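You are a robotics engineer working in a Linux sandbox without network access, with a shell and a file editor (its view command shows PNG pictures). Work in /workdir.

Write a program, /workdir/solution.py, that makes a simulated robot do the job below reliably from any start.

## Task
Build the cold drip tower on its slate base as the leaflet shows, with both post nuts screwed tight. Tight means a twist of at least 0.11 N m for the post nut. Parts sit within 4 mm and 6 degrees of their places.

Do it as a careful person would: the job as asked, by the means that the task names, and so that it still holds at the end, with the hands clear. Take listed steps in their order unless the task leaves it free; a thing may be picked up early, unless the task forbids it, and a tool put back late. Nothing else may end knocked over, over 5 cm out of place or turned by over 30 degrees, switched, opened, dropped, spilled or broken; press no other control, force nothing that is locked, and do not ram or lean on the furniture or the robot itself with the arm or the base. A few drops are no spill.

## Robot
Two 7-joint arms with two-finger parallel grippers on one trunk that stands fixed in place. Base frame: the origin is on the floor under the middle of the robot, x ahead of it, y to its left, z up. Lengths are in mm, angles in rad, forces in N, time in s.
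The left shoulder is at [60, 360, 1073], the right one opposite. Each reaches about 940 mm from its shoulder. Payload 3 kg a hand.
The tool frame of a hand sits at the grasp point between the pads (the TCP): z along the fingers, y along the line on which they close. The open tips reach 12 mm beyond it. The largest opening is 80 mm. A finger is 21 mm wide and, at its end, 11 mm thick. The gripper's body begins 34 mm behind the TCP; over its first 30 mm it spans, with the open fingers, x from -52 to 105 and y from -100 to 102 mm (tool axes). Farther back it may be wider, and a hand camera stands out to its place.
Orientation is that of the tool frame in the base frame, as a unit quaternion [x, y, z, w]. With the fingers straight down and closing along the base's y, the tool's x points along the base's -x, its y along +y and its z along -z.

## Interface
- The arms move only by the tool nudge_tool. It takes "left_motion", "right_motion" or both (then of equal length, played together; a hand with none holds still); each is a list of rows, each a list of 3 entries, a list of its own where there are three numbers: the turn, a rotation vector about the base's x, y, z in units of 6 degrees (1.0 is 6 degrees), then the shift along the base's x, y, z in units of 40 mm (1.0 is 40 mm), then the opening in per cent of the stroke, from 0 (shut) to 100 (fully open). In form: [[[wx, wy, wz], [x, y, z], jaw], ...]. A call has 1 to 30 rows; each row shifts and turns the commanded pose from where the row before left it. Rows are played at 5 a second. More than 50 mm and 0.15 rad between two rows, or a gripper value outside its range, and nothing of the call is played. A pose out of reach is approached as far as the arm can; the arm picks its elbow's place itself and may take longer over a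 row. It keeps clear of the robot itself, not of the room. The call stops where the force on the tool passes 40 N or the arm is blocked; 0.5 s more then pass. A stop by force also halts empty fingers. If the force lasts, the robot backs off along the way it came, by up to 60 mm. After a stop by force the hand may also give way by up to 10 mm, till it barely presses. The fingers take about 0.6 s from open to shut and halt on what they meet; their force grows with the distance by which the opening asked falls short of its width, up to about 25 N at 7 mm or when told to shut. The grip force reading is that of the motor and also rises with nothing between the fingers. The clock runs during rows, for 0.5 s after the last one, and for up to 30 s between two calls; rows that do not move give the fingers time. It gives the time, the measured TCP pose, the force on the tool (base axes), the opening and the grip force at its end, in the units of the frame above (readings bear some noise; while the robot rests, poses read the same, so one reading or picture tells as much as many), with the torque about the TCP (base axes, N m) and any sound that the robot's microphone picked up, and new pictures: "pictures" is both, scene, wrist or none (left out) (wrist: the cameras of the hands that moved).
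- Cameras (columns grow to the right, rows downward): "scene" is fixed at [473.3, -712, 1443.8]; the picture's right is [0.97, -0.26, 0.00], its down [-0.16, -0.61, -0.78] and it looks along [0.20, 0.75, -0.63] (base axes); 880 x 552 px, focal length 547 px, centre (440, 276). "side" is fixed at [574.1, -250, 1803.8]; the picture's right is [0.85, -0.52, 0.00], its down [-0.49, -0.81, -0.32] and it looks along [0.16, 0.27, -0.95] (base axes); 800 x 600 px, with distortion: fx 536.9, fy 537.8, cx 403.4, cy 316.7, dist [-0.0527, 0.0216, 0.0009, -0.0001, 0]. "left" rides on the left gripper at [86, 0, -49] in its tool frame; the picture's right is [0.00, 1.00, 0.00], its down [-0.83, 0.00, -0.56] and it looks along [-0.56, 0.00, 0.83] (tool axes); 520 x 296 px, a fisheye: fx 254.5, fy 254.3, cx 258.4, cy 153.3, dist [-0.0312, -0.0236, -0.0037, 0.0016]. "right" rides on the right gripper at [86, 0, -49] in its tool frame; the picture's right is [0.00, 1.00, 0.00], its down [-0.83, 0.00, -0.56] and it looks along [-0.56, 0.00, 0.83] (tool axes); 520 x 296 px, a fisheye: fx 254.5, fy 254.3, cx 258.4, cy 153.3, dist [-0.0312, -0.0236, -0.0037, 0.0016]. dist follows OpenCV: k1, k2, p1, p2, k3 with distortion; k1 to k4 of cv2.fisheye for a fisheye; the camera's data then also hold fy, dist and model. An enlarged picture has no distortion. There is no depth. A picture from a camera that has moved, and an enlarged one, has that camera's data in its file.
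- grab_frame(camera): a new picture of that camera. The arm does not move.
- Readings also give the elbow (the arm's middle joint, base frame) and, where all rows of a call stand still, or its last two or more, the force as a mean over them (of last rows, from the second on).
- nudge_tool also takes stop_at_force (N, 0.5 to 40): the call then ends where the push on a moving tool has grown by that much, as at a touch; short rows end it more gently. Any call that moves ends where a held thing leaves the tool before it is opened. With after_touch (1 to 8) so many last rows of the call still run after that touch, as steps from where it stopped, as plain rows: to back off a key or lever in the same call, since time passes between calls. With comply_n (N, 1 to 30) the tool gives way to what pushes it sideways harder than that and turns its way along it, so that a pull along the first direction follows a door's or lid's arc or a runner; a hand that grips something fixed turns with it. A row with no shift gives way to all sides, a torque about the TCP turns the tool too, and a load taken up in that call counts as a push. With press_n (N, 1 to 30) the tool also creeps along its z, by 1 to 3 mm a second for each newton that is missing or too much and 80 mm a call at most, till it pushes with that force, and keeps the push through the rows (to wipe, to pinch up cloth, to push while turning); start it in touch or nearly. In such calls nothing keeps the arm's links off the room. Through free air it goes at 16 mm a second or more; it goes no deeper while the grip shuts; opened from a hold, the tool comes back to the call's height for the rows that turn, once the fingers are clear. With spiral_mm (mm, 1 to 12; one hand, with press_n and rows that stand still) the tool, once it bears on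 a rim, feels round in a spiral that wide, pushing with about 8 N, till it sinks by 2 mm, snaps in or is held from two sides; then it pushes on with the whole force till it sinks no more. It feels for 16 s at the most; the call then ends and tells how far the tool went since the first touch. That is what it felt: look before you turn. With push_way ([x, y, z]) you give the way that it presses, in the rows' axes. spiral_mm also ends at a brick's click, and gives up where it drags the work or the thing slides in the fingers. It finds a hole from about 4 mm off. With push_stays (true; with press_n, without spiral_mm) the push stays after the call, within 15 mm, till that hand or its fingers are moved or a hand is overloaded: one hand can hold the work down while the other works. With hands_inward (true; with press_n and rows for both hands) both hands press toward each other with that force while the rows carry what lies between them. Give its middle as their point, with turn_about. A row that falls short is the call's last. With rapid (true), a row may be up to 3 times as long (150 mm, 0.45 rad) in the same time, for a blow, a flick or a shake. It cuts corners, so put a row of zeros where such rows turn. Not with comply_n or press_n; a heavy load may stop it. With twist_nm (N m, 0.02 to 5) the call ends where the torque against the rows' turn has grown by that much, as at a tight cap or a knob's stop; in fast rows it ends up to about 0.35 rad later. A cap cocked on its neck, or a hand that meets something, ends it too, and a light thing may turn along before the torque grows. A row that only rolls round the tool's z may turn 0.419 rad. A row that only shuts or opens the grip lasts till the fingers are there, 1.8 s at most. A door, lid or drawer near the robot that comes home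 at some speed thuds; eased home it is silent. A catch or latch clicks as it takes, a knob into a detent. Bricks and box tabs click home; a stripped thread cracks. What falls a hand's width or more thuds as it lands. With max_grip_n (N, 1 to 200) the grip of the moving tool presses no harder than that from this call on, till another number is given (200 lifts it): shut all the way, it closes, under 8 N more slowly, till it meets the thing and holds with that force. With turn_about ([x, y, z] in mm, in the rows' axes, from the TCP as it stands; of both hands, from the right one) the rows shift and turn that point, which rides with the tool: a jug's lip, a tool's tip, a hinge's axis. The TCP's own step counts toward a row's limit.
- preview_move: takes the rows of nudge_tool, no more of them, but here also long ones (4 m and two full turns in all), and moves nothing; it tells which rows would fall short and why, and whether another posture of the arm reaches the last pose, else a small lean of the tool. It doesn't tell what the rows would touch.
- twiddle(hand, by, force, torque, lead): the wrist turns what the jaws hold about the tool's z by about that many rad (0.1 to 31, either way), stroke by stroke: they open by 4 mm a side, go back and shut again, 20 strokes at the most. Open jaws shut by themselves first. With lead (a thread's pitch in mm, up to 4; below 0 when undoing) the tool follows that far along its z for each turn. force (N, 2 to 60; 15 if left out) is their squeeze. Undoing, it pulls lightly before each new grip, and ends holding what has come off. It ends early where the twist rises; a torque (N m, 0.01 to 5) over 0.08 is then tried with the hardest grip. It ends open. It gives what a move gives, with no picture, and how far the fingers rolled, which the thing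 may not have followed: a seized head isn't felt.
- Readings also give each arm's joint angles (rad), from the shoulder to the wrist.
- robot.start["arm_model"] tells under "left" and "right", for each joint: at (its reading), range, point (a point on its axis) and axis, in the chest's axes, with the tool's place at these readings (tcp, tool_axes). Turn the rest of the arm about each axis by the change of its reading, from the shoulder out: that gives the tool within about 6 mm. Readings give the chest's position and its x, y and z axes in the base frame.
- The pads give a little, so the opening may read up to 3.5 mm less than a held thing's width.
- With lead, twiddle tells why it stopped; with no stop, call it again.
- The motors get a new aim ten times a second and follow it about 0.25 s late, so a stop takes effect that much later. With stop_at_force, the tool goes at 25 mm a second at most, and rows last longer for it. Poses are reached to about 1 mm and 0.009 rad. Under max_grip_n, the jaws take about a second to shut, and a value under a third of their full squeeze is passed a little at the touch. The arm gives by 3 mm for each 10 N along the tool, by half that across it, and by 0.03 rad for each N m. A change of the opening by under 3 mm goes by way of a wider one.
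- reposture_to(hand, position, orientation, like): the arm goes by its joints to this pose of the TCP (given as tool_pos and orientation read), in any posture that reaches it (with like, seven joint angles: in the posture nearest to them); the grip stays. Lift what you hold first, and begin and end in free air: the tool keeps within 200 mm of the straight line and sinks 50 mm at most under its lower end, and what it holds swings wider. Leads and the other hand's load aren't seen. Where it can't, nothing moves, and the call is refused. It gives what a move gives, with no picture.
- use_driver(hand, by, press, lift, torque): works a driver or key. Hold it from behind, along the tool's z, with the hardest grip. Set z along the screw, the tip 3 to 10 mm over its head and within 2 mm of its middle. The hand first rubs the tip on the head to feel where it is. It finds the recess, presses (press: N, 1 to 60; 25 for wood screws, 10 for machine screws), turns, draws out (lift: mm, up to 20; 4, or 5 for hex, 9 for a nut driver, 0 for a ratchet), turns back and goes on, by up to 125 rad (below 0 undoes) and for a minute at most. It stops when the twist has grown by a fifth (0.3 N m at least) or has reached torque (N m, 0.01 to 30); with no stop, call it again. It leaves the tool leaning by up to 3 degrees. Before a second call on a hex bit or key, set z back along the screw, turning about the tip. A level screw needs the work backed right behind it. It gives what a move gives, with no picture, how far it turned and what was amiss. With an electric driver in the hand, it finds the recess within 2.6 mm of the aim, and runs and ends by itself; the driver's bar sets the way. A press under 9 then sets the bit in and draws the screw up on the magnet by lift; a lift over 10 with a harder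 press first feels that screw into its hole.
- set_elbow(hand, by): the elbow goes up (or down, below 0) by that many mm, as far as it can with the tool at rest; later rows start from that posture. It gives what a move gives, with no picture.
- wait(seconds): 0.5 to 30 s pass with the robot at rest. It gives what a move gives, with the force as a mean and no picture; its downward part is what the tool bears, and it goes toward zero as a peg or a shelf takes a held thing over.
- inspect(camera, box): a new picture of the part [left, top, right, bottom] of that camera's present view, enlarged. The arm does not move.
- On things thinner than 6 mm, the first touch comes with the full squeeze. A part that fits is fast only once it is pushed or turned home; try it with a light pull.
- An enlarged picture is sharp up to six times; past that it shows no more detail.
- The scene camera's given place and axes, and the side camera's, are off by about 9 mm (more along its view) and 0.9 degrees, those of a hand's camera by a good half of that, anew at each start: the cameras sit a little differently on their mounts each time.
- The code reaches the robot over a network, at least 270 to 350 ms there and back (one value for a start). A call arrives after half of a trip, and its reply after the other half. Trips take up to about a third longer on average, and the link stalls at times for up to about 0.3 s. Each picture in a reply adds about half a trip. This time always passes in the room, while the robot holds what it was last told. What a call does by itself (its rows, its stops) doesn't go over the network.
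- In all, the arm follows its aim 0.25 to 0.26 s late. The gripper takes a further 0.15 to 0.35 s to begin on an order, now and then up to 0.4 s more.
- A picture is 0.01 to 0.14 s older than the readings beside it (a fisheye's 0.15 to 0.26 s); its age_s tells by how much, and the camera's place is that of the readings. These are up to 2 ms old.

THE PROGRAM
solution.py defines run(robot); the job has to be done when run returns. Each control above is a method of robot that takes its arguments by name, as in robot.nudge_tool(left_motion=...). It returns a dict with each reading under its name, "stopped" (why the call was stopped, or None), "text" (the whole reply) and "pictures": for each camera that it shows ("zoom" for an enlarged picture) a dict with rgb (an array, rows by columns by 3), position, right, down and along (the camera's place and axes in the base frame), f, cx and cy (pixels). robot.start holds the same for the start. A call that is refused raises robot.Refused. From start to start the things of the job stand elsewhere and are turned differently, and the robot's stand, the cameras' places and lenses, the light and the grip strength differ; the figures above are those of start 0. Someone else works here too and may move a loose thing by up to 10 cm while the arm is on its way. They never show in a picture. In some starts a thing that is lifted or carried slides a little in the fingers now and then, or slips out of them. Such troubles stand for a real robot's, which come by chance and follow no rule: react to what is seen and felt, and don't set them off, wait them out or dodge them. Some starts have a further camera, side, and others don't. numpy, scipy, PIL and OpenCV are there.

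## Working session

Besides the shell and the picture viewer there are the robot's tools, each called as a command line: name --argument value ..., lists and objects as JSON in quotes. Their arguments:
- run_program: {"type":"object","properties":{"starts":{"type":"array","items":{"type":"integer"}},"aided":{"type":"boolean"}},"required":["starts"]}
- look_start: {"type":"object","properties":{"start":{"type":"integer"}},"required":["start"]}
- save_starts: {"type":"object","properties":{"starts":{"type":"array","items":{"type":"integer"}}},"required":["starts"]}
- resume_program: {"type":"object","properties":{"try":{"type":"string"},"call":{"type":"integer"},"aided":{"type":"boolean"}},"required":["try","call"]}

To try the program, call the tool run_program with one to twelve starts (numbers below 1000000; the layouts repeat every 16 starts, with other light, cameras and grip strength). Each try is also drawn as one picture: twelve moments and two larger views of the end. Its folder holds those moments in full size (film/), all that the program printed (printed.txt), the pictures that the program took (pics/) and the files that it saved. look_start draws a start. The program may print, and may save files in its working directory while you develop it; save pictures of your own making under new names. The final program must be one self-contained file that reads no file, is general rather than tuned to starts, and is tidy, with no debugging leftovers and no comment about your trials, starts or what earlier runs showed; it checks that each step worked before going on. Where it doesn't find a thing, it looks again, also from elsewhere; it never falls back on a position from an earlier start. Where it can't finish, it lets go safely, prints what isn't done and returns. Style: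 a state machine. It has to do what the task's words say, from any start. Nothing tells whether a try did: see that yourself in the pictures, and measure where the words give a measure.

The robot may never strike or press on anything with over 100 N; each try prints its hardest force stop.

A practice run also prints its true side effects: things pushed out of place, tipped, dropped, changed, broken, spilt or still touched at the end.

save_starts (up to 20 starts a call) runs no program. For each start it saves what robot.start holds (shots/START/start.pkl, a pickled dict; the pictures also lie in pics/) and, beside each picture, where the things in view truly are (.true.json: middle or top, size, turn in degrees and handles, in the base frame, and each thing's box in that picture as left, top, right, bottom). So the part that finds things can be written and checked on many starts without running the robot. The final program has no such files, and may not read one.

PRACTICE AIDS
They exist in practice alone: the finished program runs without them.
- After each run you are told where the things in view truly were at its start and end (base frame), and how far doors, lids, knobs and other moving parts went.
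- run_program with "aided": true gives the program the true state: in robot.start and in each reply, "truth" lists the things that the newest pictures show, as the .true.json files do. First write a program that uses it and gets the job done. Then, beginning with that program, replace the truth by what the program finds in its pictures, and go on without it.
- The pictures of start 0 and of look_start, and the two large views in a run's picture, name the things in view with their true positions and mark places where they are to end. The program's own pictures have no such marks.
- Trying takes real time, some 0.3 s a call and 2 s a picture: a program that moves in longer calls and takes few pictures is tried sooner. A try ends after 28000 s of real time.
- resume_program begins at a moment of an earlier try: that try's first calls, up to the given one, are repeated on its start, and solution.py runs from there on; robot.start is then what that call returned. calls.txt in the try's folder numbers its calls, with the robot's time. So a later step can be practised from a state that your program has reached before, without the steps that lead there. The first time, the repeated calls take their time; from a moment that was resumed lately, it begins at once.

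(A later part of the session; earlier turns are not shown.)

```bash
cd /workdir; cat src/55_search.py src/60_arm.py src/65_scout.py
```

```text
# --------------------------------------------------------------------------------------- search

def resting(kind, rotation, places, level):
    """Poses of a kind, turned so, with its middle over places and its lowest point at a level."""
    shape = SHAPES[kind]
    height = np.broadcast_to(level + shape.depth(rotation[2]), places.shape[:-1])
    middles = np.concatenate([places, height[..., None]], axis=-1)
    return frame(middles - rotation[:, 2] * shape.height / 2, rotation)


def attitudes(kind, upright):
    """Rotations in which a kind stands, or else in which it may lean or lie."""
    shape, lengthwise = SHAPES[kind], turn(90 * DEG * UP)
    if isinstance(shape, Slab):
        return [lengthwise] if upright else list(turn(np.outer(np.arange(0, 180, 4) * DEG, UP)))
    if upright:
        return [lengthwise]
    lever, rotations = max(shape.height / 2, shape.radius / 2), []
    for angle in [20 * DEG] + [angle for angle in shape.leans() if angle > 0.1]:
        count = 1 + int(2 * np.pi * lever * abs(np.sin(angle)) / (3 + lever / 16))
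        rotations += [turn(2 * np.pi * k / count * UP) @ turn([0, angle, 0]) for k in range(count)]
    return rotations


def sightings(views, kind, poses, slack):
    """How much of its outline and colour the views show for a kind at many equally turned poses."""
    sums, shape = np.zeros((4, len(poses))), SHAPES[kind]
    tiles = np.floor((spot(poses) - spot(poses).min(axis=0))[:, :2] / 112) @ [1000, 1]
    for tile in np.unique(tiles):
        some = tiles == tile
        there = Thing(kind, poses[some].mean(axis=0))
        for view in views:
            scale = view.scale(there.middle)
            if view.inside(view.project(there.middle[None]), -56 * scale)[0]:
                apart = scale * np.clip(max(shape.radius, shape.height / 3) / 3.5, 4, 10)
                sums[:2, some] += edge_scores(view, there, poses[some], slack, (), apart, True)
                sums[2:, some] += np.sum(view.likeness(kind, apply(poses[some], shape.marks)), axis=2)
    return sums[0] / (sums[1] + 15) * np.sqrt(sums[2] / (sums[3] + 1))


def overlaps(thing, others):
    """Whether a thing would fill the same space as another that it can't stand in."""
    balls = apply(thing.pose, thing.shape.balls[:, :3])
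    return any(np.min(other.distance(balls) - thing.shape.balls[:, 3]) < -7 for other in others
               if STANDS.get(thing.kind) != other.kind and STANDS.get(other.kind) != thing.kind)


def credit(views, thing, share):
    """How well the views bear out a thing of which that share of the outline was found."""
    like, shown = np.sum([view.likeness(thing.kind, apply(thing.pose, thing.shape.marks)) for view in views],
                         axis=(0, 2))
    return share * np.sqrt(like / (shown + 1))


def promising(views, kind, room, places, others):
    """Those places over which the views show something of a kind's colour that is no known thing."""
    shape = SHAPES[kind]
    points = np.column_stack([places, room.level(places) + min(shape.radius, shape.height / 2)])
    like, shown = np.sum([view.likeness(kind, points) for view in views], axis=0)
    worth = like / (shown + 0.5) * (room.gaps(points, 0.0, others) > 0.5 * min(shape.radius, shape.height))
    return places[np.argsort(-worth)[:800]]


def search(views, kind, room, places, others, upright=True, count=4):
    """The likeliest things of a kind over some places, best first, each with its credit."""
    if not views:
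        return []
    if kind == "needle" and upright:
        stands = [other for other in others if other.kind != STANDS[kind]]
        return [(Thing(kind, thing.pose), worth)
                for thing, worth in search(views, "needle in its stand", room, places, stands)]
    if not upright and kind in TINTS:
        places = promising(views, kind, room, places, others)
    guesses = []
    for rotation in attitudes(kind, upright):
        poses = resting(kind, rotation, places, room.level(places) + RAISED.get(kind, 0) * upright)
        scores = sightings(views, kind, poses, 2.4 if upright else 3.0)
        for _ in range(25 if upright else 6):
            best = scores.argmax()
            guesses.append((scores[best], Thing(kind, poses[best])))
            scores[norm(places - places[best]) < 22] = 0
    guesses = [thing for score, thing in sorted(guesses, key=lambda guess: -guess[0])
               if score > 0.15 and not overlaps(thing, others)]
    found = []
    for guess in guesses[:count if upright else 3 * count]:
        showing = [view for view in views if view.inside(view.project(guess.middle[None]), 10)[0]]
        swing = 0.03 if upright else 0.2
        spread = [2, 2, 1 if upright else 4, swing, swing, swing]
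        if showing:
            thing, share = locate(showing, guess, [3, 3, 0 if upright else 6, 0, 0, 0], spread, others, step=1.5)
            found.append((thing, credit(showing, thing, share)))
    return sorted(found, key=lambda pair: -pair[1])


# ----------------------------------------------------------------------------------------- arms

FULL_OPENING = 80.0
CAMERA_PLACE = (86.0, 0.0, -49.4)
SAG_PER_NEWTON = 0.55


class Trouble(Exception):
    """Something did not go as meant."""


class Arm:
    """One arm with its hand, its camera and what it holds."""

    def __init__(self, robot, name, room):
        self.robot, self.name, self.room = robot, name, room
        start = robot.start
        self.limb = Limb(np.add(start["chest position"], start["arm_model"][name]["point"][0]))
        self.other = self.held = self.grip = self.width = None
        self.shunned = []
        self.misreading, self.lag = np.zeros(3), np.zeros(3)
        self.read(start)
        self.aim, self.opening = self.tool, FULL_OPENING
        self.lens = start["pictures"][name]
        self.eye = frame(CAMERA_PLACE, (inverse(self.tool) @ camera_pose(self.lens))[:3, :3])
        self.mount = np.eye(4)
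        self.rest = tool_poses(np.array([575, 520 * self.limb.side, 1090, 0, 0, 0]))

    def read(self, reply):
        rotation = Rotation.from_quat(reply[self.name + "_orientation"]).as_matrix()
        self.reading = np.array(reply[self.name + "_tool_pos"])
        self.tool = frame(self.reading - self.misreading, rotation)
        self.joints = reply[self.name + "_joint angles"]
        self.gap = reply[self.name + "_finger_gap"]
        if self.held:
            self.held.pose = self.tool @ self.grip

    def hold(self, thing):
        """Notes that a thing, at its present pose, is in the fingers."""
        self.held, self.grip, self.width = thing, inverse(self.tool) @ thing.pose, self.gap

    @property
    def load(self):
        if self.held:
            balls = self.held.shape.balls
            return np.column_stack([apply(self.grip, balls[:, :3]), balls[:, 3]])
        return None

    @property
    def sweep(self):
        """The space that the hand fills when it rolls."""
        return Thing("turning hand", self.tool @ frame(rotation=DOWNWARD))

    def clearance(self, poses):
        things = self.room.without(self.held)
        return self.room.clearance(self.limb, poses, max(self.gap, self.opening), things, self.load)

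    def play(self, poses, **options):
        """Moves the hand through poses, one to a row; returns why it was stopped, or None."""
        for first in range(0, len(poses), 30):
            rows = []
            for pose in poses[first:first + 30]:
                spin = turn_vector(pose[:3, :3] @ self.aim[:3, :3].T) / (6 * DEG)
                shift = (spot(pose) - spot(self.aim)) / 40
                rows.append([spin.tolist(), shift.tolist(), 100 * self.opening / FULL_OPENING])
                self.aim = pose
            reply = self.robot.nudge_tool(**{self.name + "_motion": rows}, **options)
            self.read(reply)
            miss, pressed = spot(self.tool) - spot(self.aim), options.get("press_n", 0)
            cut_short = reply["stopped"] or norm(miss) > 12
            if cut_short or pressed:
                sag = 0 if cut_short else SAG_PER_NEWTON * pressed
                self.aim = shifted(self.tool, sag * self.tool[:3, 2] - self.lag)
            else:
                self.lag += 0.5 * (np.clip(miss, -3, 3) - self.lag)
                self.aim = shifted(self.aim, miss - np.clip(miss, -3, 3))
            if self.held and self.gap < self.width - 5:
                self.held = None
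                raise Trouble(f"the {self.name} hand has lost what it held")
            if cut_short:
                return reply["stopped"] or "it fell short"
        return None

    def glide(self, states, last=3.0):
        """Moves from the present aim through states, slowing at each; the last row is that long."""
        rows = []
        for k, (a, b) in enumerate(zip(states, states[1:])):
            length = max(norm(b[:3] - a[:3]), 270 * norm(b[3:] - a[3:]))
            ending = last if k == len(states) - 2 else 5.0
            count = int(np.ceil(max(1, length * np.pi / 2 / 38, np.pi / 2 * np.sqrt(length / ending))))
            rows += [a + (b - a) * (1 - np.cos(np.pi * (n + 1) / count)) / 2 for n in range(count)]
        stopped = self.play(tool_poses(np.array(rows)))
        if stopped:
            raise Trouble(f"the {self.name} arm was held up: {stopped}")

    def go(self, pose, last=3.0):
        """Moves straight to a pose."""
        self.glide(self.limb.state(np.array([self.aim, pose])), last)

    def route(self, pose, *hands):
        start, goal = self.limb.state(np.array([self.aim, pose]))
        things = self.room.without(self.held) + list(hands)
        return self.room.route(self.limb, start, goal, max(self.gap, self.opening), things, self.load)

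    def follow(self, pose, last):
        states = self.route(pose, self.other.sweep)
        if states is None:
            raise Trouble(f"the {self.name} arm finds no clear way")
        self.glide(states, last)

    def travel(self, pose, last=3.0):
        """Moves to a pose round whatever is in the way; an arm that twists on the way is set right first."""
        try:
            self.follow(pose, last)
        except Trouble:
            if abs(self.joints[2]) < 1.3:
                raise
        if abs(self.joints[2]) >= 1.3:
            self.retire()
            self.follow(pose, last)

    def retire(self):
        """Goes to rest, and takes up the plain posture there."""
        if norm(spot(self.aim) - spot(self.rest)) > 30:
            self.follow(self.rest, last=8.0)
        if abs(self.joints[2]) > 0.4:
            out = spot(self.rest) - self.limb.shoulder
            swing = -self.limb.side * np.arctan2(out[1], out[0])
            with contextlib.suppress(self.robot.Refused):
                self.read(self.robot.reposture_to(
                    hand=self.name, position=spot(self.rest).tolist(), like=[swing, 0, 0, 2.05, 0, 1.1, swing],
                    orientation=Rotation.from_matrix(self.rest[:3, :3]).as_quat().tolist()))
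                self.aim = self.rest

    def feel(self, shift, force, step=2.0):
        """Moves by a shift in short rows until the hand meets that force; tells whether it did."""
        count = int(np.ceil(norm(shift) / step))
        poses = shifted(self.aim, np.outer(np.arange(1, count + 1) / count, shift))
        return bool(self.play(poses, stop_at_force=force))

    def steer(self, pose, force):
        """Brings the hand itself, and not just its aim, to a pose nearby; tells whether it met that force."""
        shift = spot(pose) - self.lag - spot(self.aim)
        spin = turn_vector(pose[:3, :3] @ self.tool[:3, :3].T)
        count = int(np.ceil(max(norm(shift) / 2.5, norm(spin) / 0.02))) + 1
        share = np.sin(np.arange(1, count + 1) / count * np.pi / 2)[:, None]
        poses = frame(spot(self.aim) + share * shift, turn(share * spin) @ self.aim[:3, :3])
        return bool(self.play(poses, stop_at_force=force))

    def roll(self, angle, step, **options):
        """Rolls the hand about its own z, as far as the wrist goes; returns why it was stopped, or None."""
        wound = -self.limb.side * (self.joints[6] - Limb.ROLL_MIDDLE)
        angle = np.clip(wound + angle, 0.25 - Limb.ROLL_RANGE, Limb.ROLL_RANGE - 0.25) - wound
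        angles = np.linspace(0, angle, int(abs(angle) / step) + 2)[1:]
        return self.play(self.aim @ frame(rotation=turn(np.outer(angles, UP))), **options)

    def set_jaws(self, opening):
        self.opening = min(opening, FULL_OPENING)
        self.play(np.array([self.aim]))

    def look(self, points):
        """An enlarged picture that takes in some points."""
        local = apply(inverse(self.tool @ self.eye @ self.mount), points)
        slant = np.minimum(np.arctan2(norm(local[:, :2]), local[:, 2]), 1.2)
        spread = slant * np.polyval([*self.lens["dist"][::-1], 1], slant ** 2)
        pixels = unit(local[:, :2]) * spread[:, None] * self.lens["f"] + [self.lens["cx"], self.lens["cy"]]
        size = np.array(self.lens["rgb"].shape[1::-1])
        low, high = np.clip(pixels.min(axis=0), 0, size - 40), np.clip(pixels.max(axis=0), 40, size)
        return self.look_at_box([*low, *np.maximum(high, low + 40)])

    def look_at_box(self, box):
        """An enlarged picture of a box of pixels; it is taken anew while the hand still settles."""
        for _ in range(4):
            picture = self.robot.inspect(camera=self.name, box=[int(edge) for edge in box])["pictures"]["zoom"]
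            before, self.tool = self.tool, camera_pose(picture) @ inverse(self.eye)
            drift = inverse(before) @ self.tool
            if norm(spot(drift)) < 1.6 and norm(turn_vector(drift[:3, :3])) < 0.23 * DEG:
                break
        self.misreading += 0.4 * (self.reading - spot(self.tool) - self.misreading)
        if self.held:
            self.held.pose = self.tool @ self.grip
        return View(picture, self.mount, self.tool, self.gap)

    def look_at(self, *things, border=6.0):
        """An enlarged picture of some things."""
        return self.look(np.vstack([apply(thing.pose, thing.shape.hull(border)) for thing in things]))

    def viewpoints(self, point, distance, yaws, tilts):
        """Tool poses from which the camera has a point in the part of its view clear of the fingers."""
        poses = tool_poses(grid([0], [0], [0], yaws, [0], tilts))
        sight = apply(self.eye, distance * np.array([[0, -np.sin(9 * DEG), np.cos(9 * DEG)]]))
        return shifted(poses, point - apply(poses, sight)[:, 0])


# ------------------------------------------------------------------------------------- scouting

STOCK = {"shelf": 2, "pale post": 2, "dark post": 2, "tank": 1, "spreader": 1, "carafe": 1, "lid": 1,
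         "needle": 1, "basket": 1, "funnel": 1, "nut": 2, "ring": 2, "glass": 1}
SURE, LIKELY, DOUBTFUL = 0.62, 0.48, 0.25
LOOKING_HEIGHT = 195.0


class Scout:
    """Finds the things of the room with the hand cameras."""

    def __init__(self, arms, room):
        self.arms, self.room = arms, room

    def make_way(self, arm):
        """Sends every other arm to rest."""
        for other in self.arms:
            if other is not arm:
                other.retire()

    def watch(self, points, distance=320.0, unlike=(), subject=None):
        """A picture of some points, by preference from another side than some views; in a list, empty if none."""
        point, choices = points.mean(axis=0), []
        for arm in (arm for arm in self.arms if not arm.held):
            poses = arm.viewpoints(point, distance, np.arange(-180, 180, 15) * DEG, np.arange(-15, 61, 15) * DEG)
            clear, leeway = arm.clearance(poses)
            poses = poses[(clear > 25) & (leeway > 8) & (spot(poses)[:, 2] > self.room.floor + LOOKING_HEIGHT)]
            if not len(poses):
                continue
            eyes, states = spot(poses @ arm.eye), arm.limb.state(poses)
            costs = norm((states - arm.limb.state(arm.aim)) * STATE_SCALE) / 600 + 0.5 * np.abs(states[:, 5])
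            costs += np.clip(-arm.limb.side * (point[1] - self.room.middle[1]) / 80, 0, 3)
            for view in unlike:
                costs += 5 * np.maximum(0.65 - norm(unit(eyes - point) - unit(spot(view.camera) - point)), 0)
            for other in self.room.without(subject):
                costs += sum(other.hides(eyes, corner) for corner in (points + 2 * point)[::len(points) // 6] / 3) / 4
            choices += [(cost, arm, pose) for cost, pose in zip(costs, poses)]
        for _, arm, pose in sorted(choices, key=lambda choice: choice[0])[:6]:
            if arm.route(pose) is not None:
                self.make_way(arm)
                arm.travel(pose)
                return [arm.look(points)]
        return []

    def watch_twice(self, points, distance=320.0, subject=None):
        first = self.watch(points, distance, subject=subject)
        return first + self.watch(points, distance, first, subject)

    def find_base(self):
        """Looks along the table until a picture shows the base."""
        places = grid(np.arange(540, 820, 5), np.arange(-400, 400, 5))
        for y in (0, -130, 130, -260, 260):
            views = self.watch(box_around(np.array([680.0, y, TABLE_HEIGHT]), [130, 200, 0]), 380)
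            poses = resting("base", attitudes("base", True)[0], places, TABLE_HEIGHT)
            scores = sightings(views, "base", poses, 6)
            if scores.max() > 0.72:
                self.room.base = Thing("base", poses[scores.argmax()])
                self.room.things = [self.room.base]
                return
        raise Trouble("the base is not to be seen")

    def calibrate(self):
        """Learns how each hand's camera sits, and the base's exact pose, from all round the base."""
        base = self.room.base
        top = spot(base.pose, base.shape.height)
        views = []
        for arm in self.arms:
            self.make_way(arm)
            for yaw, tilt, distance, aside in ((0, 0, 330, 170), (0, 0, 330, -110), (-65, 0, 240, 0), (0, -18, 260, 0),
                                               (0, 0, 330, 0), (80, 0, 240, 0), (165, 10, 240, 0), (165, 34, 260, 0)):
                pose = arm.viewpoints(top + [0, arm.limb.side * aside, 0], distance,
                                      [-arm.limb.side * yaw * DEG], [tilt * DEG])
                if arm.clearance(pose)[0] > 20:
                    arm.travel(pose[0])
                    views.append(arm.look(box_around(top, [60, 110, 0])))
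        if calibrate(views, base) < 0.8:
            self.room.base, self.room.things = None, []
            for arm in self.arms:
                arm.mount[:] = np.eye(4)
            raise Trouble("the pictures of the base do not agree")

    def missing(self):
        kinds = [thing.kind for thing in self.room.things]
        return [kind for kind, count in STOCK.items() for _ in range(count - kinds.count(kind))]

    def close_views(self, thing):
        points = apply(thing.pose, thing.shape.hull(14))
        return self.watch_twice(points, 270, thing) or self.watch_twice(points, 400, thing)

    def examine(self, guess, views):
        """A thing near a guess as close views show it, the share of its outline in them, and its credit."""
        if not views:
            return guess, 0.0, 0.0
        swing = 4 / max(guess.shape.radius, guess.shape.height / 1.5)
        thing, share = locate(views, guess, [6, 6, 6, swing, swing, 0], [2, 2, 2, 0.1, 0.1, 0.1],
                              self.room.things, step=2.0)
        return thing, share, credit(views, thing, share)

    def identify(self, guess):
        """A thing on the table from close by, and its credit; it may well lie otherwise than guessed."""
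        views = self.close_views(guess)
        thing, _, worth = self.examine(guess, views)
        found = [(thing, worth)]
        if views and worth < SURE:
            places = guess.middle[:2] + grid(steps(9, 3), steps(9, 3))
            found += search(views, guess.kind, self.room, places, self.room.things, False, 8)
        return max(found, key=lambda pair: pair[1])

    def take_stock(self, views, places, again=False):
        """Adds to the room those missing things that the views show over some places."""
        for upright in (True, False):
            for kind in dict.fromkeys(self.missing()):
                if not upright and (kind == "ring" or kind not in TINTS and len(places) > 8000):
                    continue
                count = self.missing().count(kind) + (2 if kind in TINTS else 5)
                doubted = []
                for guess, worth in search(views, kind, self.room, places, self.room.things, upright, count):
                    if worth > DOUBTFUL and kind in self.missing() and not overlaps(guess, self.room.things + doubted):
                        thing = guess
                        if not upright or worth < SURE and kind != "ring":
                            thing, worth = self.identify(guess)
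                        if worth > (LIKELY if kind != "ring" else 0.3):
                            self.room.add(thing, with_stand=not again)
                        else:
                            doubted.append(guess)

    def survey(self, again=False):
        """Looks over the whole mat."""
        views = []
        for y in (330, 200, 65, -330, -200, -65):
            for x in (-105, 105):
                patch = box_around(np.append(self.room.middle + [x, y], self.room.floor + 40), [135, 140, 40])
                views += self.watch(patch, 330, views[-2:-1] if again else ())
        self.take_stock(views, self.room.places(4), again)

    def look_round(self, point, reach):
        """Looks for the missing things near a point."""
        patch = box_around(np.append(point[:2], self.room.floor + 40), [reach + 30, reach + 30, 40])
        places = self.room.places(4)
        self.take_stock(self.watch_twice(patch, 340), places[norm(places - point[:2]) < reach], again=True)
```

```bash
cd /workdir; cat src/70_plan.py; cat dev/hooks.py; cat dev/build.py dev/sum.py dev/f.sh dev/tr.sh dev/times.py dev/show.py dev/vis.py dev/resume.py /tmp/ed.py
```

```text
# ---------------------------------------------------------------------------------------- plans

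@dataclass(frozen=True)
class Step:
    """One part of the leaflet: where its foot goes on the base, and how deep it enters its seat.

    supports are the earlier steps that form the seat; none means the base.
    """
    kind: str
    along: float
    height: float
    entry: float
    supports: tuple = ()


LEAFLET = [
    Step("carafe", 0, 30, 6), Step("dark post", POST_X, 6, 24), Step("dark post", -POST_X, 6, 24),
    Step("funnel", 0, 101, 7, (0,)),
    Step("shelf", 0, 148, 24, (1, 2)),
    Step("glass", 0, 138, 20, (4,)), Step("pale post", POST_X, 158, 14, (1,)), Step("pale post", -POST_X, 158, 14, (2,)),
    Step("basket", 0, 170, 38, (5,)),
    Step("spreader", 0, 211, 7, (8,)),
    Step("shelf", 0, 276, 24, (6, 7)), Step("nut", POST_X, 293.5, 6.5, (6,)), Step("nut", -POST_X, 293.5, 6.5, (7,)),
    Step("tank", 0, 266, 20, (10,)),
    Step("lid", 0, 349, 7, (13,)), Step("needle", 0, 281, 86, (14,)),
]
UPPER_SHELF = LEAFLET[10]
NUT_TRAVEL, NUT_DROP = 7.5, 2.0

# For each kind: how low the finger tips reach on it, its width there, and how far it is lifted.
HOLDS = {
    "carafe": (54, 58, 35), "dark post": (124, 22, 45), "funnel": (8.5, 58, 35), "shelf": (0.5, 56, 35),
    "glass": (46, 50, 45), "pale post": (100, 22, 35), "basket": (39.5, 52, 35), "spreader": (11.5, 14, 35),
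    "nut": (4, 27, 35), "tank": (66, 58, 45), "lid": (8.5, 58, 35), "needle": (89, 17.6, 62),
}
STAND_OFF = 60.0
HOVER = 26.0
AWKWARD = 17.0


@dataclass
class Job:
    """A thing to be taken by an arm at a tool pose and put at a target; step is None off the tower."""
    thing: Thing
    target: np.ndarray
    step: Step
    arm: Arm
    pick: np.ndarray
    cost: float
    origin: np.ndarray = None
    tries: int = 0

    @property
    def entry(self):
        return entry(self.thing.kind, self.step)

    @property
    def drop(self):
        """How far above its seat the thing is let go: a nut finds its thread best when it is free."""
        return NUT_DROP if self.step and self.step.kind == "nut" else 0.0


def entry(kind, step):
    """How deep a kind enters its seat on the tower, or else its stand."""
    return step.entry if step else HOLDS[kind][2] - HOVER


def drawn_back(pose, by=STAND_OFF):
    return shifted(pose, -by * pose[..., :3, 2])


def opening_for(kind):
    return min(FULL_OPENING, HOLDS[kind][1] + 20)


def spins(kind):
    """The turns about its own axis that leave a kind the same."""
    angles = np.arange(0, 360, 180 if kind == "shelf" else 8) * DEG
    return frame(np.zeros(3), turn(np.outer(angles, UP)))


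def grips(kind):
    """Tool poses in a kind's own frame from which to take it, and what speaks against each."""
    tilts = [0, -12, 12, -22, 22, -32, 32, -42, 42, -52, 52, 62, -75, 75, -90, 90]
    tilt, short = grid(np.array(tilts) * DEG, [0, 5, 22, 42] if kind == "shelf" else [0, 4.5, 8]).T
    height = HOLDS[kind][0] + 12 * np.cos(tilt) + 10.5 * np.abs(np.sin(tilt))
    zero = np.zeros(len(tilt))
    states = np.column_stack([short * np.where(tilt < 0, -1, 1), zero, height, zero, zero, tilt])
    return tool_poses(states), 7 * tilt ** 2 + 1.5 * (tilt != 0) + short / (12 if kind == "shelf" else 2.5)


def stance_costs(arm, thing, holds, things, rise):
    """For each of some holds and each spin: the tool's pose at a thing, and its cost or infinity."""
    room, opening = arm.room, opening_for(thing.kind)
    poses = (thing.pose @ spins(thing.kind) @ holds[:, None]).reshape(-1, 4, 4)
    clear, leeway = np.full(len(poses), AMPLE), np.full(len(poses), np.inf)
    alive = np.arange(len(poses))
    for up, back in ((0, 0), (1, 0), (0, 1), (0.5, 0), (0, 0.33), (0, 0.66)):
        moved = shifted(poses[alive], up * rise * UP - back * STAND_OFF * poses[alive, :3, 2])
        gaps, slack = room.clearance(arm.limb, moved, opening, things)
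        if not up:
            balls = hand_balls(opening)
            own = thing.distance(apply(moved, balls[:, :3])) - balls[:, 3]
            gaps = np.where(own.min(axis=1) > 2, gaps, -1)
        clear[alive], leeway[alive] = np.minimum(clear[alive], gaps), np.minimum(leeway[alive], slack)
        alive = alive[clear[alive] > 2.5]
        if not len(alive):
            break
    costs = np.full(len(poses), np.inf)
    if len(alive):
        costs[alive] = 40 / clear[alive] + 50 / (leeway[alive] + 8)
        costs[alive] += 0.25 * np.abs(arm.limb.state(poses[alive])[:, 3] + arm.limb.side * 0.8)
    for pose in arm.shunned:
        costs += 12 * np.exp(-np.sum(((poses - pose) * [2, 2, 2, 0.03]) ** 2, axis=(1, 2)))
    return poses.reshape(len(holds), -1, 4, 4), costs.reshape(len(holds), -1)


def plan(arms, thing, target, step, things, limit=1000):
    """The best way to take a thing and put it at a target, if one costs less than a limit."""
    holds, against = grips(thing.kind)
    things = [other for other in things if other is not thing]
    best = None
    for some in np.array_split(np.argsort(against), -(-len(against) // 6)):
        for arm in arms:
            if limit < against[some].min() + 4:
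                return best
            picks, costs = stance_costs(arm, thing, holds[some], things, HOLDS[thing.kind][2])
            total = against[some] + costs.min(axis=1)
            able = total < limit
            if able.any():
                there, rise = Thing(thing.kind, target), HOVER + entry(thing.kind, step)
                total[able] += stance_costs(arm, there, holds[some][able], things, rise)[1].min(axis=1)
            k = total.argmin()
            if total[k] < limit:
                best, limit = Job(thing, target, step, arm, picks[k, costs[k].argmin()], total[k]), total[k]
    return best


def nominal(base, step):
    """The pose that the leaflet gives a part."""
    return base.pose @ frame([step.along, 0, step.height])


def screwed_down(base, step):
    return shifted(nominal(base, step), -NUT_TRAVEL * UP)


def matches(thing, pose):
    """Whether a thing is at a pose, but for a spin that leaves it the same."""
    off = thing.middle - Thing(thing.kind, pose).middle
    swing = norm(thing.pose[:3, 2] - pose[:3, 2])
    if thing.kind == "shelf":
        swing = max(swing, norm(np.cross(thing.pose[:3, 0], pose[:3, 0])))
    return norm(off[:2]) < 4 and abs(off[2]) < 3 and swing < 5 * DEG


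def threaded(thing, base, step):
    """Whether a thing is a nut on the thread of its post, which it would lift if it were pulled."""
    return thing.kind == "nut" and norm(spot(thing.pose) - spot(nominal(base, step), -NUT_TRAVEL / 2)) < 7


def screwing(arms, nut, step, things):
    """The job of taking a nut from straight above to screw it down, for the arm on its side; or None."""
    base = arms[0].room.base
    down = screwed_down(base, step)
    down[:2, 3] = spot(nut.pose)[:2]
    arm = max(arms, key=lambda arm: arm.limb.side * (spot(down) - spot(base.pose))[1])
    hold = tool_poses(np.array([[0, 0, 19.0, 0, 0, 0]]))
    picks, costs = stance_costs(arm, Thing("nut", down), hold, [other for other in things if other is not nut], 0)
    return Job(nut, down, step, arm, picks[0, costs.argmin()], costs.min()) if np.isfinite(costs.min()) else None


def bracing(arm, shelf, things):
    """The tool pose at which an arm holds the upper shelf by one end, clear of the other hand; or None."""
    tilts = np.array([-35, -45, -55, -65, 55, 65, 75]) * DEG
    holds = tool_poses(np.array([[POST_X * np.sign(tilt), 0, 6, 0, 0, tilt] for tilt in tilts]))
    others = [other for other in things if other is not shelf] + [arm.other.sweep]
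    poses, costs = stance_costs(arm, shelf, holds, others, 0)
    costs += 3 * tilts[:, None] ** 2
    return poses.reshape(-1, 4, 4)[costs.argmin()] if np.isfinite(costs.min()) else None


def seat(base, step, supports, near):
    """The pose of a part on its supports as they stand, spun about its axis as near a pose as it goes.

    It errs toward the leaflet's place, so that the play of the parts does not add up.
    """
    pose = nominal(base, step)
    if supports:
        mouths = np.array([spot(other.pose, spot(pose, step.entry)[2] - spot(other.pose)[2]) for other in supports])
        pose[:2, 3] += 0.75 * (mouths.mean(axis=0) - spot(pose))[:2]
        skew = (mouths[0] - mouths[-1]) @ pose[:3, 1] / (2 * POST_X)
        pose[:3, :3] = turn(0.5 * skew * UP) @ pose[:3, :3]
    spin = wrap(heading(near) - heading(pose))
    return pose @ frame(rotation=turn((np.round(spin / np.pi) * np.pi if step.kind == "shelf" else spin) * UP))


def room_by(room, seated, step, thing):
    """The things that will be in the room when it is a step's turn and the thing is taken for it."""
    if step is next(step for step in LEAFLET if step not in seated):
        return room.things
    index = LEAFLET.index(step)
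    built = [Thing(other.kind, nominal(room.base, other)) for other in LEAFLET[:index] if other not in seated]
    used = {other.kind for other in built}
    return built + [other for other in room.things
                    if other.kind not in used or other is thing or other in seated.values()]


def free_places(room, thing):
    """Poses in which a thing can stand clear of all else, the handiest first."""
    others = room.without(thing) + [Thing(step.kind, nominal(room.base, step)) for step in LEAFLET]
    if thing.kind in ("dark post", "needle", "glass", "tank"):
        stands = [other for other in room.things if other.kind == STANDS[thing.kind]]
        poses = [frame(spot(stand.pose), room.base.pose[:3, :3]) for stand in stands]
        return [pose for pose in poses if not overlaps(Thing(thing.kind, pose), others)]
    places, poses = room.places(20, border=-50), []
    points = np.column_stack([places, np.full(len(places), room.floor + 5)])
    space = np.min([other.distance(points) for other in others], axis=0) - thing.shape.radius * (thing.kind != "shelf")
    worth = np.minimum(space, 75) - 0.25 * np.abs(places[:, 0] - spot(room.base.pose)[0] + 20)
    worth -= 0.08 * norm(places - thing.middle[:2]) + 1000 * (space < 25)
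    for _ in range(8):
        place = places[worth.argmax()]
        worth[norm(places - place) < 60] = -np.inf
        pose, balls = frame([*place, room.floor], room.base.pose[:3, :3]), thing.shape.balls
        if room.gaps(apply(pose, balls[:, :3]), balls[:, 3], others).min() > 15:
            poses.append(pose)
    return poses


def shift_aside(arms, room, seated, thing, step, limit):
    """A job that stands a thing elsewhere, if that and its step from there cost less than a limit."""
    others, best = [other for other in room_by(room, seated, step, thing) if other is not thing], None
    for pose in free_places(room, thing):
        later = plan(arms, Thing(thing.kind, pose), nominal(room.base, step), step, others, limit - 4)
        job = later and plan(arms, thing, pose, None, room.things, limit - later.cost)
        if job:
            best, limit = job, job.cost + later.cost - 3
    return best


def next_job(arms, room, seated, vetted):
    """The next step of the leaflet; but first a part is moved that would be hard to get at its turn."""
    todo = [step for step in LEAFLET if step not in seated]
    first = None
    for kind in dict.fromkeys(step.kind for step in todo):
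        things = [thing for thing in room.things if thing.kind == kind and thing not in seated.values()]
        turns = [step for step in todo if step.kind == kind]
        if kind != todo[0].kind and all(thing in vetted for thing in things):
            continue
        jobs = {(thing, step): plan(arms, thing, nominal(room.base, step), step, room_by(room, seated, step, thing))
                for thing in things for step in turns}
        costs = {pair: job.cost if job else 1000 for pair, job in jobs.items()}
        pairs = min((list(zip(order, turns)) for order in itertools.permutations(things)),
                    key=lambda pairs: sum(costs[pair] for pair in pairs))
        for thing, step in pairs:
            if costs[thing, step] > AWKWARD and (thing not in vetted or step is todo[0]):
                job = shift_aside(arms, room, seated, thing, step, costs[thing, step] - 2)
                if job:
                    return job
            vetted.append(thing)
            if step is todo[0]:
                first = jobs[thing, step]
    return first
import pickle, time, os, traceback
np.set_printoptions(precision=1, suppress=True, linewidth=220)
LOG = []; TAG = {'tag': '', 'n': 0, 'clock': 0, 'truth': {}}; TRACE = open('trace.txt', 'w')
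def tr(*a):
    print(*a, file=TRACE, flush=True)
_print = print
def print(*a, **k):
    _print(*a, **k)
    if 'file' not in k: _print('PRINT', *a, file=TRACE, flush=True)
class Spy:
    def __init__(s, r): s.r = r; s.start = r.start; s.Refused = r.Refused
    def __getattr__(s, name):
        f = getattr(s.r, name)
        def call(**k):
            TAG['n'] += 1
            if TAG['clock'] > globals().get('CAP', 1900): raise RuntimeError('time cap')
            r = f(**k)
            TAG['clock'] = r.get('clock', TAG['clock'])
            if r.get('truth'):
                T = r['truth']; TAG['truth'] = T.get('things', T) if isinstance(T, dict) else T
            if name in ('inspect', 'grab_frame') and 'heard' in r['text']: tr('    heard in', name, [l for l in r['text'].splitlines() if 'heard' in l])
            if name not in ('inspect', 'grab_frame'):
                h = k.get('hand') or ('left' if 'left_motion' in k else 'right')
                opt = {a: b for a, b in k.items() if 'motion' not in a}
                extra = [l for l in r['text'].splitlines() if not l.startswith(('left_', 'right_', 'chest', 'clock', 'left joints', 'right joints'))]
                q = r[h + '_joint angles']; extra.sort(key=lambda l: 'heard' not in l)
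                if abs(q[2]) > 0.6 or abs(q[4]) > 1.5: extra.append(f"Q {q} ypr={np.degrees(Rotation.from_matrix(Rotation.from_quat(r[h+'_orientation']).as_matrix() @ DOWNWARD).as_euler('ZXY'))}")
                if opt or extra :
                    tr(f"    #{TAG['n']} {name} {opt} p={r[h+'_tool_pos']} F={r[h+'_wrist_force']} M={r[h+'_moment']} gap={r[h+'_finger_gap']}", ' | '.join(extra).replace('the force on the tool changed by as much as was asked; the commanded pose now lies on the row\'s line, as far along as the tool got', 'FORCE').replace('the torque grew by the amount asked; the commanded pose is now the measured one', 'TORQUE')[:420])
            return r
        return call
_look = Arm.look_at_box
def _logged(self, box):
    v = _look(self, box)
    LOG.append(dict(tag=TAG['tag'], arm=self.name, f=v.focal, c=v.centre + .5, stated=v.stated, mount=v.mount, tool=v.tool, gap=v.gap, truth=TAG['truth'],
                    things=[(t.kind, t.pose.copy()) for t in self.room.things], held=self.room.things.index(self.held) if self.held else None,
                    png=cv2.imencode('.png', v.rgb)[1].tobytes()))
    v.index = len(LOG) - 1
    return v
Arm.look_at_box = _logged
_locate = locate
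def locate(views, thing, *a, **k):
    f, s = _locate(views, thing, *a, **k)
    if TAG['tag'].split()[0] not in ('get_ready', 'choose', 'seek', 'survey'):
        e = LOG[views[0].index]; e.setdefault('found', []).append((f.kind, f.pose, s))
        tr(f"    v{views[0].index} {thing.kind} share={s:.2f} credit={credit(views, f, s):.2f} d={spot(f.pose) - spot(thing.pose)} at={spot(f.pose)} lean={f.pose[:2, 2] / DEG}")
    return f, s
_search = search
def search(views, kind, room, places, others, upright=True, count=4):
    t0 = time.process_time(); F = _search(views, kind, room, places, others, upright, count)
    tr(f"    search {kind} up={upright} n={len(places)} v{[v.index for v in views[:1] + views[-1:]]} {time.process_time() - t0:.0f}s", [(t.middle.round().astype(int).tolist(), int(lean(t.pose) / DEG), round(float(c), 2)) for t, c in F[:4]])
    return F
_examine = Scout.examine
def _confirm(self, g, views):
    t, s, c = _examine(self, g, views); tr(f"    examine {g.kind} {g.middle} v{len(LOG) - 1} ->", t.middle, round(lean(t.pose) / DEG), round(s, 2), round(c, 2)); return t, s, c
Scout.examine = _confirm
def _wrap(name):
    f = getattr(Builder, name)
    def g(self, *a, **k):
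        j = self.job
        TAG['tag'] = name + (' ' + j.thing.kind if j else '')
        tr(f"{TAG['tag']} #{TAG['n']} t={TAG['clock']} cpu={time.process_time():.0f}" + (f" {j.arm.name} cost={j.cost:.0f} step={j.step and LEAFLET.index(j.step)} from={j.thing.middle} tilt={lean(j.pick) / DEG - 180:.0f}" if name == 'approach' else '')
           + (f" short={self.shortfall():.2f} tool={j.arm.limb.state(j.arm.tool)[3:] / DEG}" if name in ('insert', 'release', 'screw') else ''))
        if name in ('insert', 'approach', 'release', 'withdraw', 'brace'):
            SNAP[TAG['n']] = snapshot(self)
        if AIDED and name in ('verify', 'screw', 'tighten', 'recover') and j:
            self.robot.grab_frame(camera=j.arm.name); TAG['n'] -= 0; P = j.thing.middle
            tr('    TRUTH', [(t['name'][-7:], [int(c) for c in t['centre']], int(t['yaw']), t['tilt']) for t in TAG['truth'] if norm(np.array(t['centre']) - P) < (120 if j.thing.kind == 'nut' else 15)])
        return f(self, *a, **k)
    g.__name__ = name; setattr(Builder, name, g)
SNAP = {}
def snapshot(b):
    T = b.room.things; ix = lambda t: T.index(t) if t in T else None; j = b.job
    st = b.robot.start
    return dict(start=dict(arm_model=st['arm_model'], pictures={h: {k: v for k, v in st['pictures'][h].items() if k != 'rgb'} for h in ('left', 'right')}), lag=[(a.lag.copy(), a.misreading.copy()) for a in b.arms], state=TAG['tag'].split()[0], things=[(t.kind, t.pose.copy()) for t in T], seated={LEAFLET.index(s): ix(t) for s, t in b.seated.items()}, vetted=[ix(t) for t in b.vetted if t in T], tight=[LEAFLET.index(s) for s in b.tight],
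                arms=[(a.mount.copy(), a.aim.copy(), a.opening, ix(a.held), a.grip, a.eye) for a in b.arms],
                job=(ix(j.thing), j.target.copy(), j.step and LEAFLET.index(j.step), b.arms.index(j.arm), j.pick.copy(), j.cost))
def restore(b, S):
    T = b.room.things = [Thing(k, np.array(p)) for k, p in S['things']]; b.room.base = T[0]
    b.seated = {LEAFLET[k]: T[i] for k, i in S['seated'].items()}; b.vetted = [T[i] for i in S['vetted']]; b.tight = {LEAFLET[k] for k in S.get('tight', [])}; b.surveys = 1
    for a, (m, aim, op, h, g, eye) in zip(b.arms, S['arms']):
        a.mount[:] = m; a.aim = np.array(aim); a.opening = op; a.held = None if h is None else T[h]; a.grip = None if g is None else np.array(g); a.eye = np.array(eye); a.lag, a.misreading = S.get('lag', [[np.zeros(3)] * 2] * 2)[b.arms.index(a)] + np.zeros((2, 3))
        if a.held: a.held.pose = a.tool @ a.grip; a.width = a.gap
    i, tg, st, ai, pk, c = S['job']; b.job = Job(T[i], np.array(tg), None if st is None else LEAFLET[st], b.arms[ai], np.array(pk), c, T[i].pose)
for _n in 'get_ready choose survey approach seek grasp lift carry align insert brace screw tighten release verify recover withdraw let_go recheck finish review look_anew'.split():
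    if hasattr(Builder, _n): _wrap(_n)
def run(robot):
    global AIDED; AIDED = 'truth' in robot.start
    try:
        spy = Spy(robot)
        if 'RESUME' in globals():
            spy.start = dict(robot.wait(seconds=0.5)); spy.start.update(RESUME['start']); RESUME['n'] += 1
            for p in spy.start['pictures'].values(): p['rgb'] = np.zeros((296, 520, 3))
        b = Builder(spy)
        if 'RESUME' in globals():
            restore(b, RESUME); TAG['n'] = RESUME['n']; nxt = globals().get('EXPERIMENT') and (lambda: EXPERIMENT(b)) or getattr(b, RESUME['state'])
            b.get_ready = lambda: nxt
            TAG['tag'] = 'resume'
        b.run()
    except Exception:
        tr(traceback.format_exc()); raise
    finally:
        pickle.dump(LOG, open('log.pkl', 'wb')); pickle.dump(SNAP, open('snap.pkl', 'wb')); tr('END', TAG['n'], TAG['clock'], time.process_time())
import sys,glob
src=''.join(open(f).read() for f in sorted(glob.glob('/workdir/src/*.py')))
for extra in sys.argv[1:]: src+='\n\n'+open(extra).read()
open('/workdir/solution.py','w').write(src); compile(src,'solution.py','exec'); print(len(src.splitlines()),'lines')
"""usage: sum.py RUN -> per start: time, prints, sounds, end truth errors if known"""
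import sys,glob,re
for d in sorted(glob.glob(f'/workdir/runs/{sys.argv[1]}_start*'),key=lambda d:int(d.split('start')[1])):
    T=open(d+'/trace.txt').read().splitlines(); s=int(d.split('start')[1]); state=''; out=[]
    for n,l in enumerate(T):
        if re.match(r'[a-z_]+ .*#\d+ t=',l): state=' '.join(l.split(' t=')[0].split())
        if l.startswith('PRINT'): out.append(f'   L{n+1} [{state}] {l[6:110]}')
        if 'heard' in l: out.append(f'   L{n+1} [{state}] '+l[l.index('heard'):][:40].split('|')[0])
        if 'step=None' in l: out.append(f'   L{n+1} aside {l[9:].split(" #")[0]}')
        if 'Traceback' in l: out+=T[n:][-8:]
    print(f'== {s} (layout {s%16})',T[-1][:24]); print('\n'.join(out))
#!/bin/bash
# usage: f.sh run lines [width]
sed -n $2p /workdir/runs/$1*/trace.txt | sed -e "s/nudge_tool //; s/'stop_at_force': //; s/(left hand)//; s/(right hand)//; s/  */ /g; s/share=/s/; s/credit=/c/; s/stopped in row/STOP/; s/Q \[.*//; s/{'press_n': 7.0, 'twist_nm': 0.1}/PRESS/" | cut -c1-${3:-200}
#!/bin/bash
# usage: tr.sh run from_regex nlines [width]
awk -v p="$2" -v n="$3" '!f && $0~p {f=1} f && n-- >0' /workdir/runs/$1*/trace.txt | grep -v "not done" | sed -e "s/nudge_tool //; s/'stop_at_force': //; s/(left hand)//; s/(right hand)//; s/  */ /g; s/share=/s/; s/credit=/c/; s/stopped in row/STOP/" | cut -c1-${4:-150}
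import sys,re,glob,collections
for d in glob.glob(f'/workdir/runs/{sys.argv[1]}*'):
    R=[(m[1],float(m[2]),float(m[3])) for l in open(d+'/trace.txt') if (m:=re.match(r'([a-z_]+) .*#\d+ t=([\d.]+) cpu=(\d+)',l))]
    T=collections.Counter(); C=collections.Counter(); N=collections.Counter()
    for a,b in zip(R,R[1:]): T[a[0]]+=b[1]-a[1]; C[a[0]]+=b[2]-a[2]; N[a[0]]+=1
    print(d[-12:],' '.join(f"{k}:{N[k]}x={v:.0f}({C[k]:.0f})" for k,v in T.most_common()))
exec(open('/workdir/dev/vis.py').read())
# usage: show.py run idx,idx [cols] [raw]
L=pickle.load(open(glob.glob(f'/workdir/runs/{sys.argv[1]}*')[0]+'/log.pkl','rb'))
idx=[int(x) for x in sys.argv[2].split(',')]; ims=[]; lab=[]
for i in idx:
    l=L[i]; v=mkview(l); T=[Thing(k,p) for k,p in l['things']]
    F=[Thing(k,p) for k,p,s in l.get('found',[])]
    O=[t for t in T if not any(t.kind==f.kind and norm(t.middle-f.middle)<15 for f in F)]+F
    mode=sys.argv[4] if len(sys.argv)>4 else ''
    if mode!='raw': ims.append(draw(v,O if mode=='all' else F,O,apart=7)); lab.append(f"{i} {l['tag']}")
    if mode in('raw','both'): ims.append(draw(v,[])); lab.append(f"{i} {l['tag']}")
mont(ims,'/workdir/dev/m.png',int(sys.argv[3]) if len(sys.argv)>3 else 3,lab)
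import glob,pickle,sys,time,json
for f in sorted(glob.glob('/workdir/src/*.py')): exec(compile(open(f).read(),f,'exec'))
sys.path.insert(0,'/workdir/dev')
from mont import mont
np.set_printoptions(precision=2,suppress=True,linewidth=170)
def mkview(l,mount=None):
    if 'png' in l:
        s=l['stated']; P=dict(rgb=cv2.imdecode(np.frombuffer(l['png'],np.uint8),1),f=l['f'],cx=l['c'][0],cy=l['c'][1],position=s[:3,3],right=s[:3,0],down=s[:3,1],along=s[:3,2])
        return View(P,l['mount'] if mount is None else mount,l['tool'],l['gap'])
    h=l['tag'].split('@')[1]; st=l['st']
    tool=frame(st[h+'_tool_pos'],Rotation.from_quat(st[h+'_orientation']).as_matrix())
    return View(l['P'],np.eye(4) if mount is None else mount,tool,st[h+'_finger_gap'])
def draw(view,things,others=(),z=1,gamma=0.8,apart=5):
    im=cv2.resize((255*(view.rgb/255.)**gamma).astype(np.uint8),None,fx=z,fy=z,interpolation=cv2.INTER_CUBIC)
    for t in things:
        for u in outline(view,t,others,apart)[1]:
            u=np.round((u+0.5)*z-0.5).astype(int); im[u[1]:u[1]+(1 if z>1 else 2),u[0]:u[0]+2]=(0,255,0)
    return im
KIND={'dark post':'dark post','pale post':'pale post','tower shelf':'shelf','amber carafe':'carafe','carafe funnel':'funnel','brew glass':'glass','coffee basket':'basket','copper spreader':'spreader','blue water tank':'tank','tank lid':'lid','drip needle':'needle','post nut':'nut'}
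Y0={0:10,1:60,2:-40,3:10,4:10,5:-40,6:-90,7:10,8:-140,9:-40,10:-40,11:-90,12:60,13:-40,14:10,15:-40}
def truth(s):
    T={}
    for f in glob.glob(f'/workdir/shots/{s%16}/pics/*.true.json'):
        d=json.load(open(f)); d=d.get('things',d) if isinstance(d,dict) else d
        for t in d: T[(t['name'],tuple(t['centre']))]=t
    return [Thing(KIND[t['name']],frame([*t['centre'][:2],t['foot_top_z'][0]],turn(UP*np.pi/2))) for t in T.values()]
# usage: resume.py run_prefix call [experiment.py]  -> builds solution.py that resumes from that snapshot
import sys,pickle,glob,subprocess,numpy as np
d=glob.glob(f'/workdir/runs/{sys.argv[1]}*')[0]; S=pickle.load(open(d+'/snap.pkl','rb'))
if len(sys.argv)<3: print([(n,s['state'],s['things'][s['job'][0]][0]) for n,s in S.items()]); sys.exit()
n=int(sys.argv[2]); s=S[n]; s['n']=n
if 'start' not in s:
    st=pickle.load(open(f"/workdir/shots/{d.split('start')[1]}/start.pkl",'rb'))
    s['start']=dict(arm_model=st['arm_model'],pictures={h:{k:v for k,v in st['pictures'][h].items() if k!='rgb'} for h in('left','right')})
def lit(x):
    if isinstance(x,np.ndarray): return x.tolist()
    if isinstance(x,np.generic): return x.item()
    if isinstance(x,dict): return {lit(k):lit(v) for k,v in x.items()}
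    if isinstance(x,(list,tuple)): return [lit(v) for v in x]
    return x
open('/workdir/dev/_resume.py','w').write('RESUME = '+repr(lit(s))+'\n')
subprocess.run(['python3','/workdir/dev/build.py','/workdir/dev/hooks.py','/workdir/dev/_resume.py']+sys.argv[3:]); print(d.split('/')[-1],n,s['state'])
def sub(f,a,b):
    f='/workdir/'+f; s=open(f).read(); assert a in s,(f,a); open(f,'w').write(s.replace(a,b,1))
def between(f,a,b,new):
    f='/workdir/'+f; s=open(f).read(); i=s.index(a); j=s.index(b,i+1) if b else len(s); open(f,'w').write(s[:i]+new+s[j:])
```

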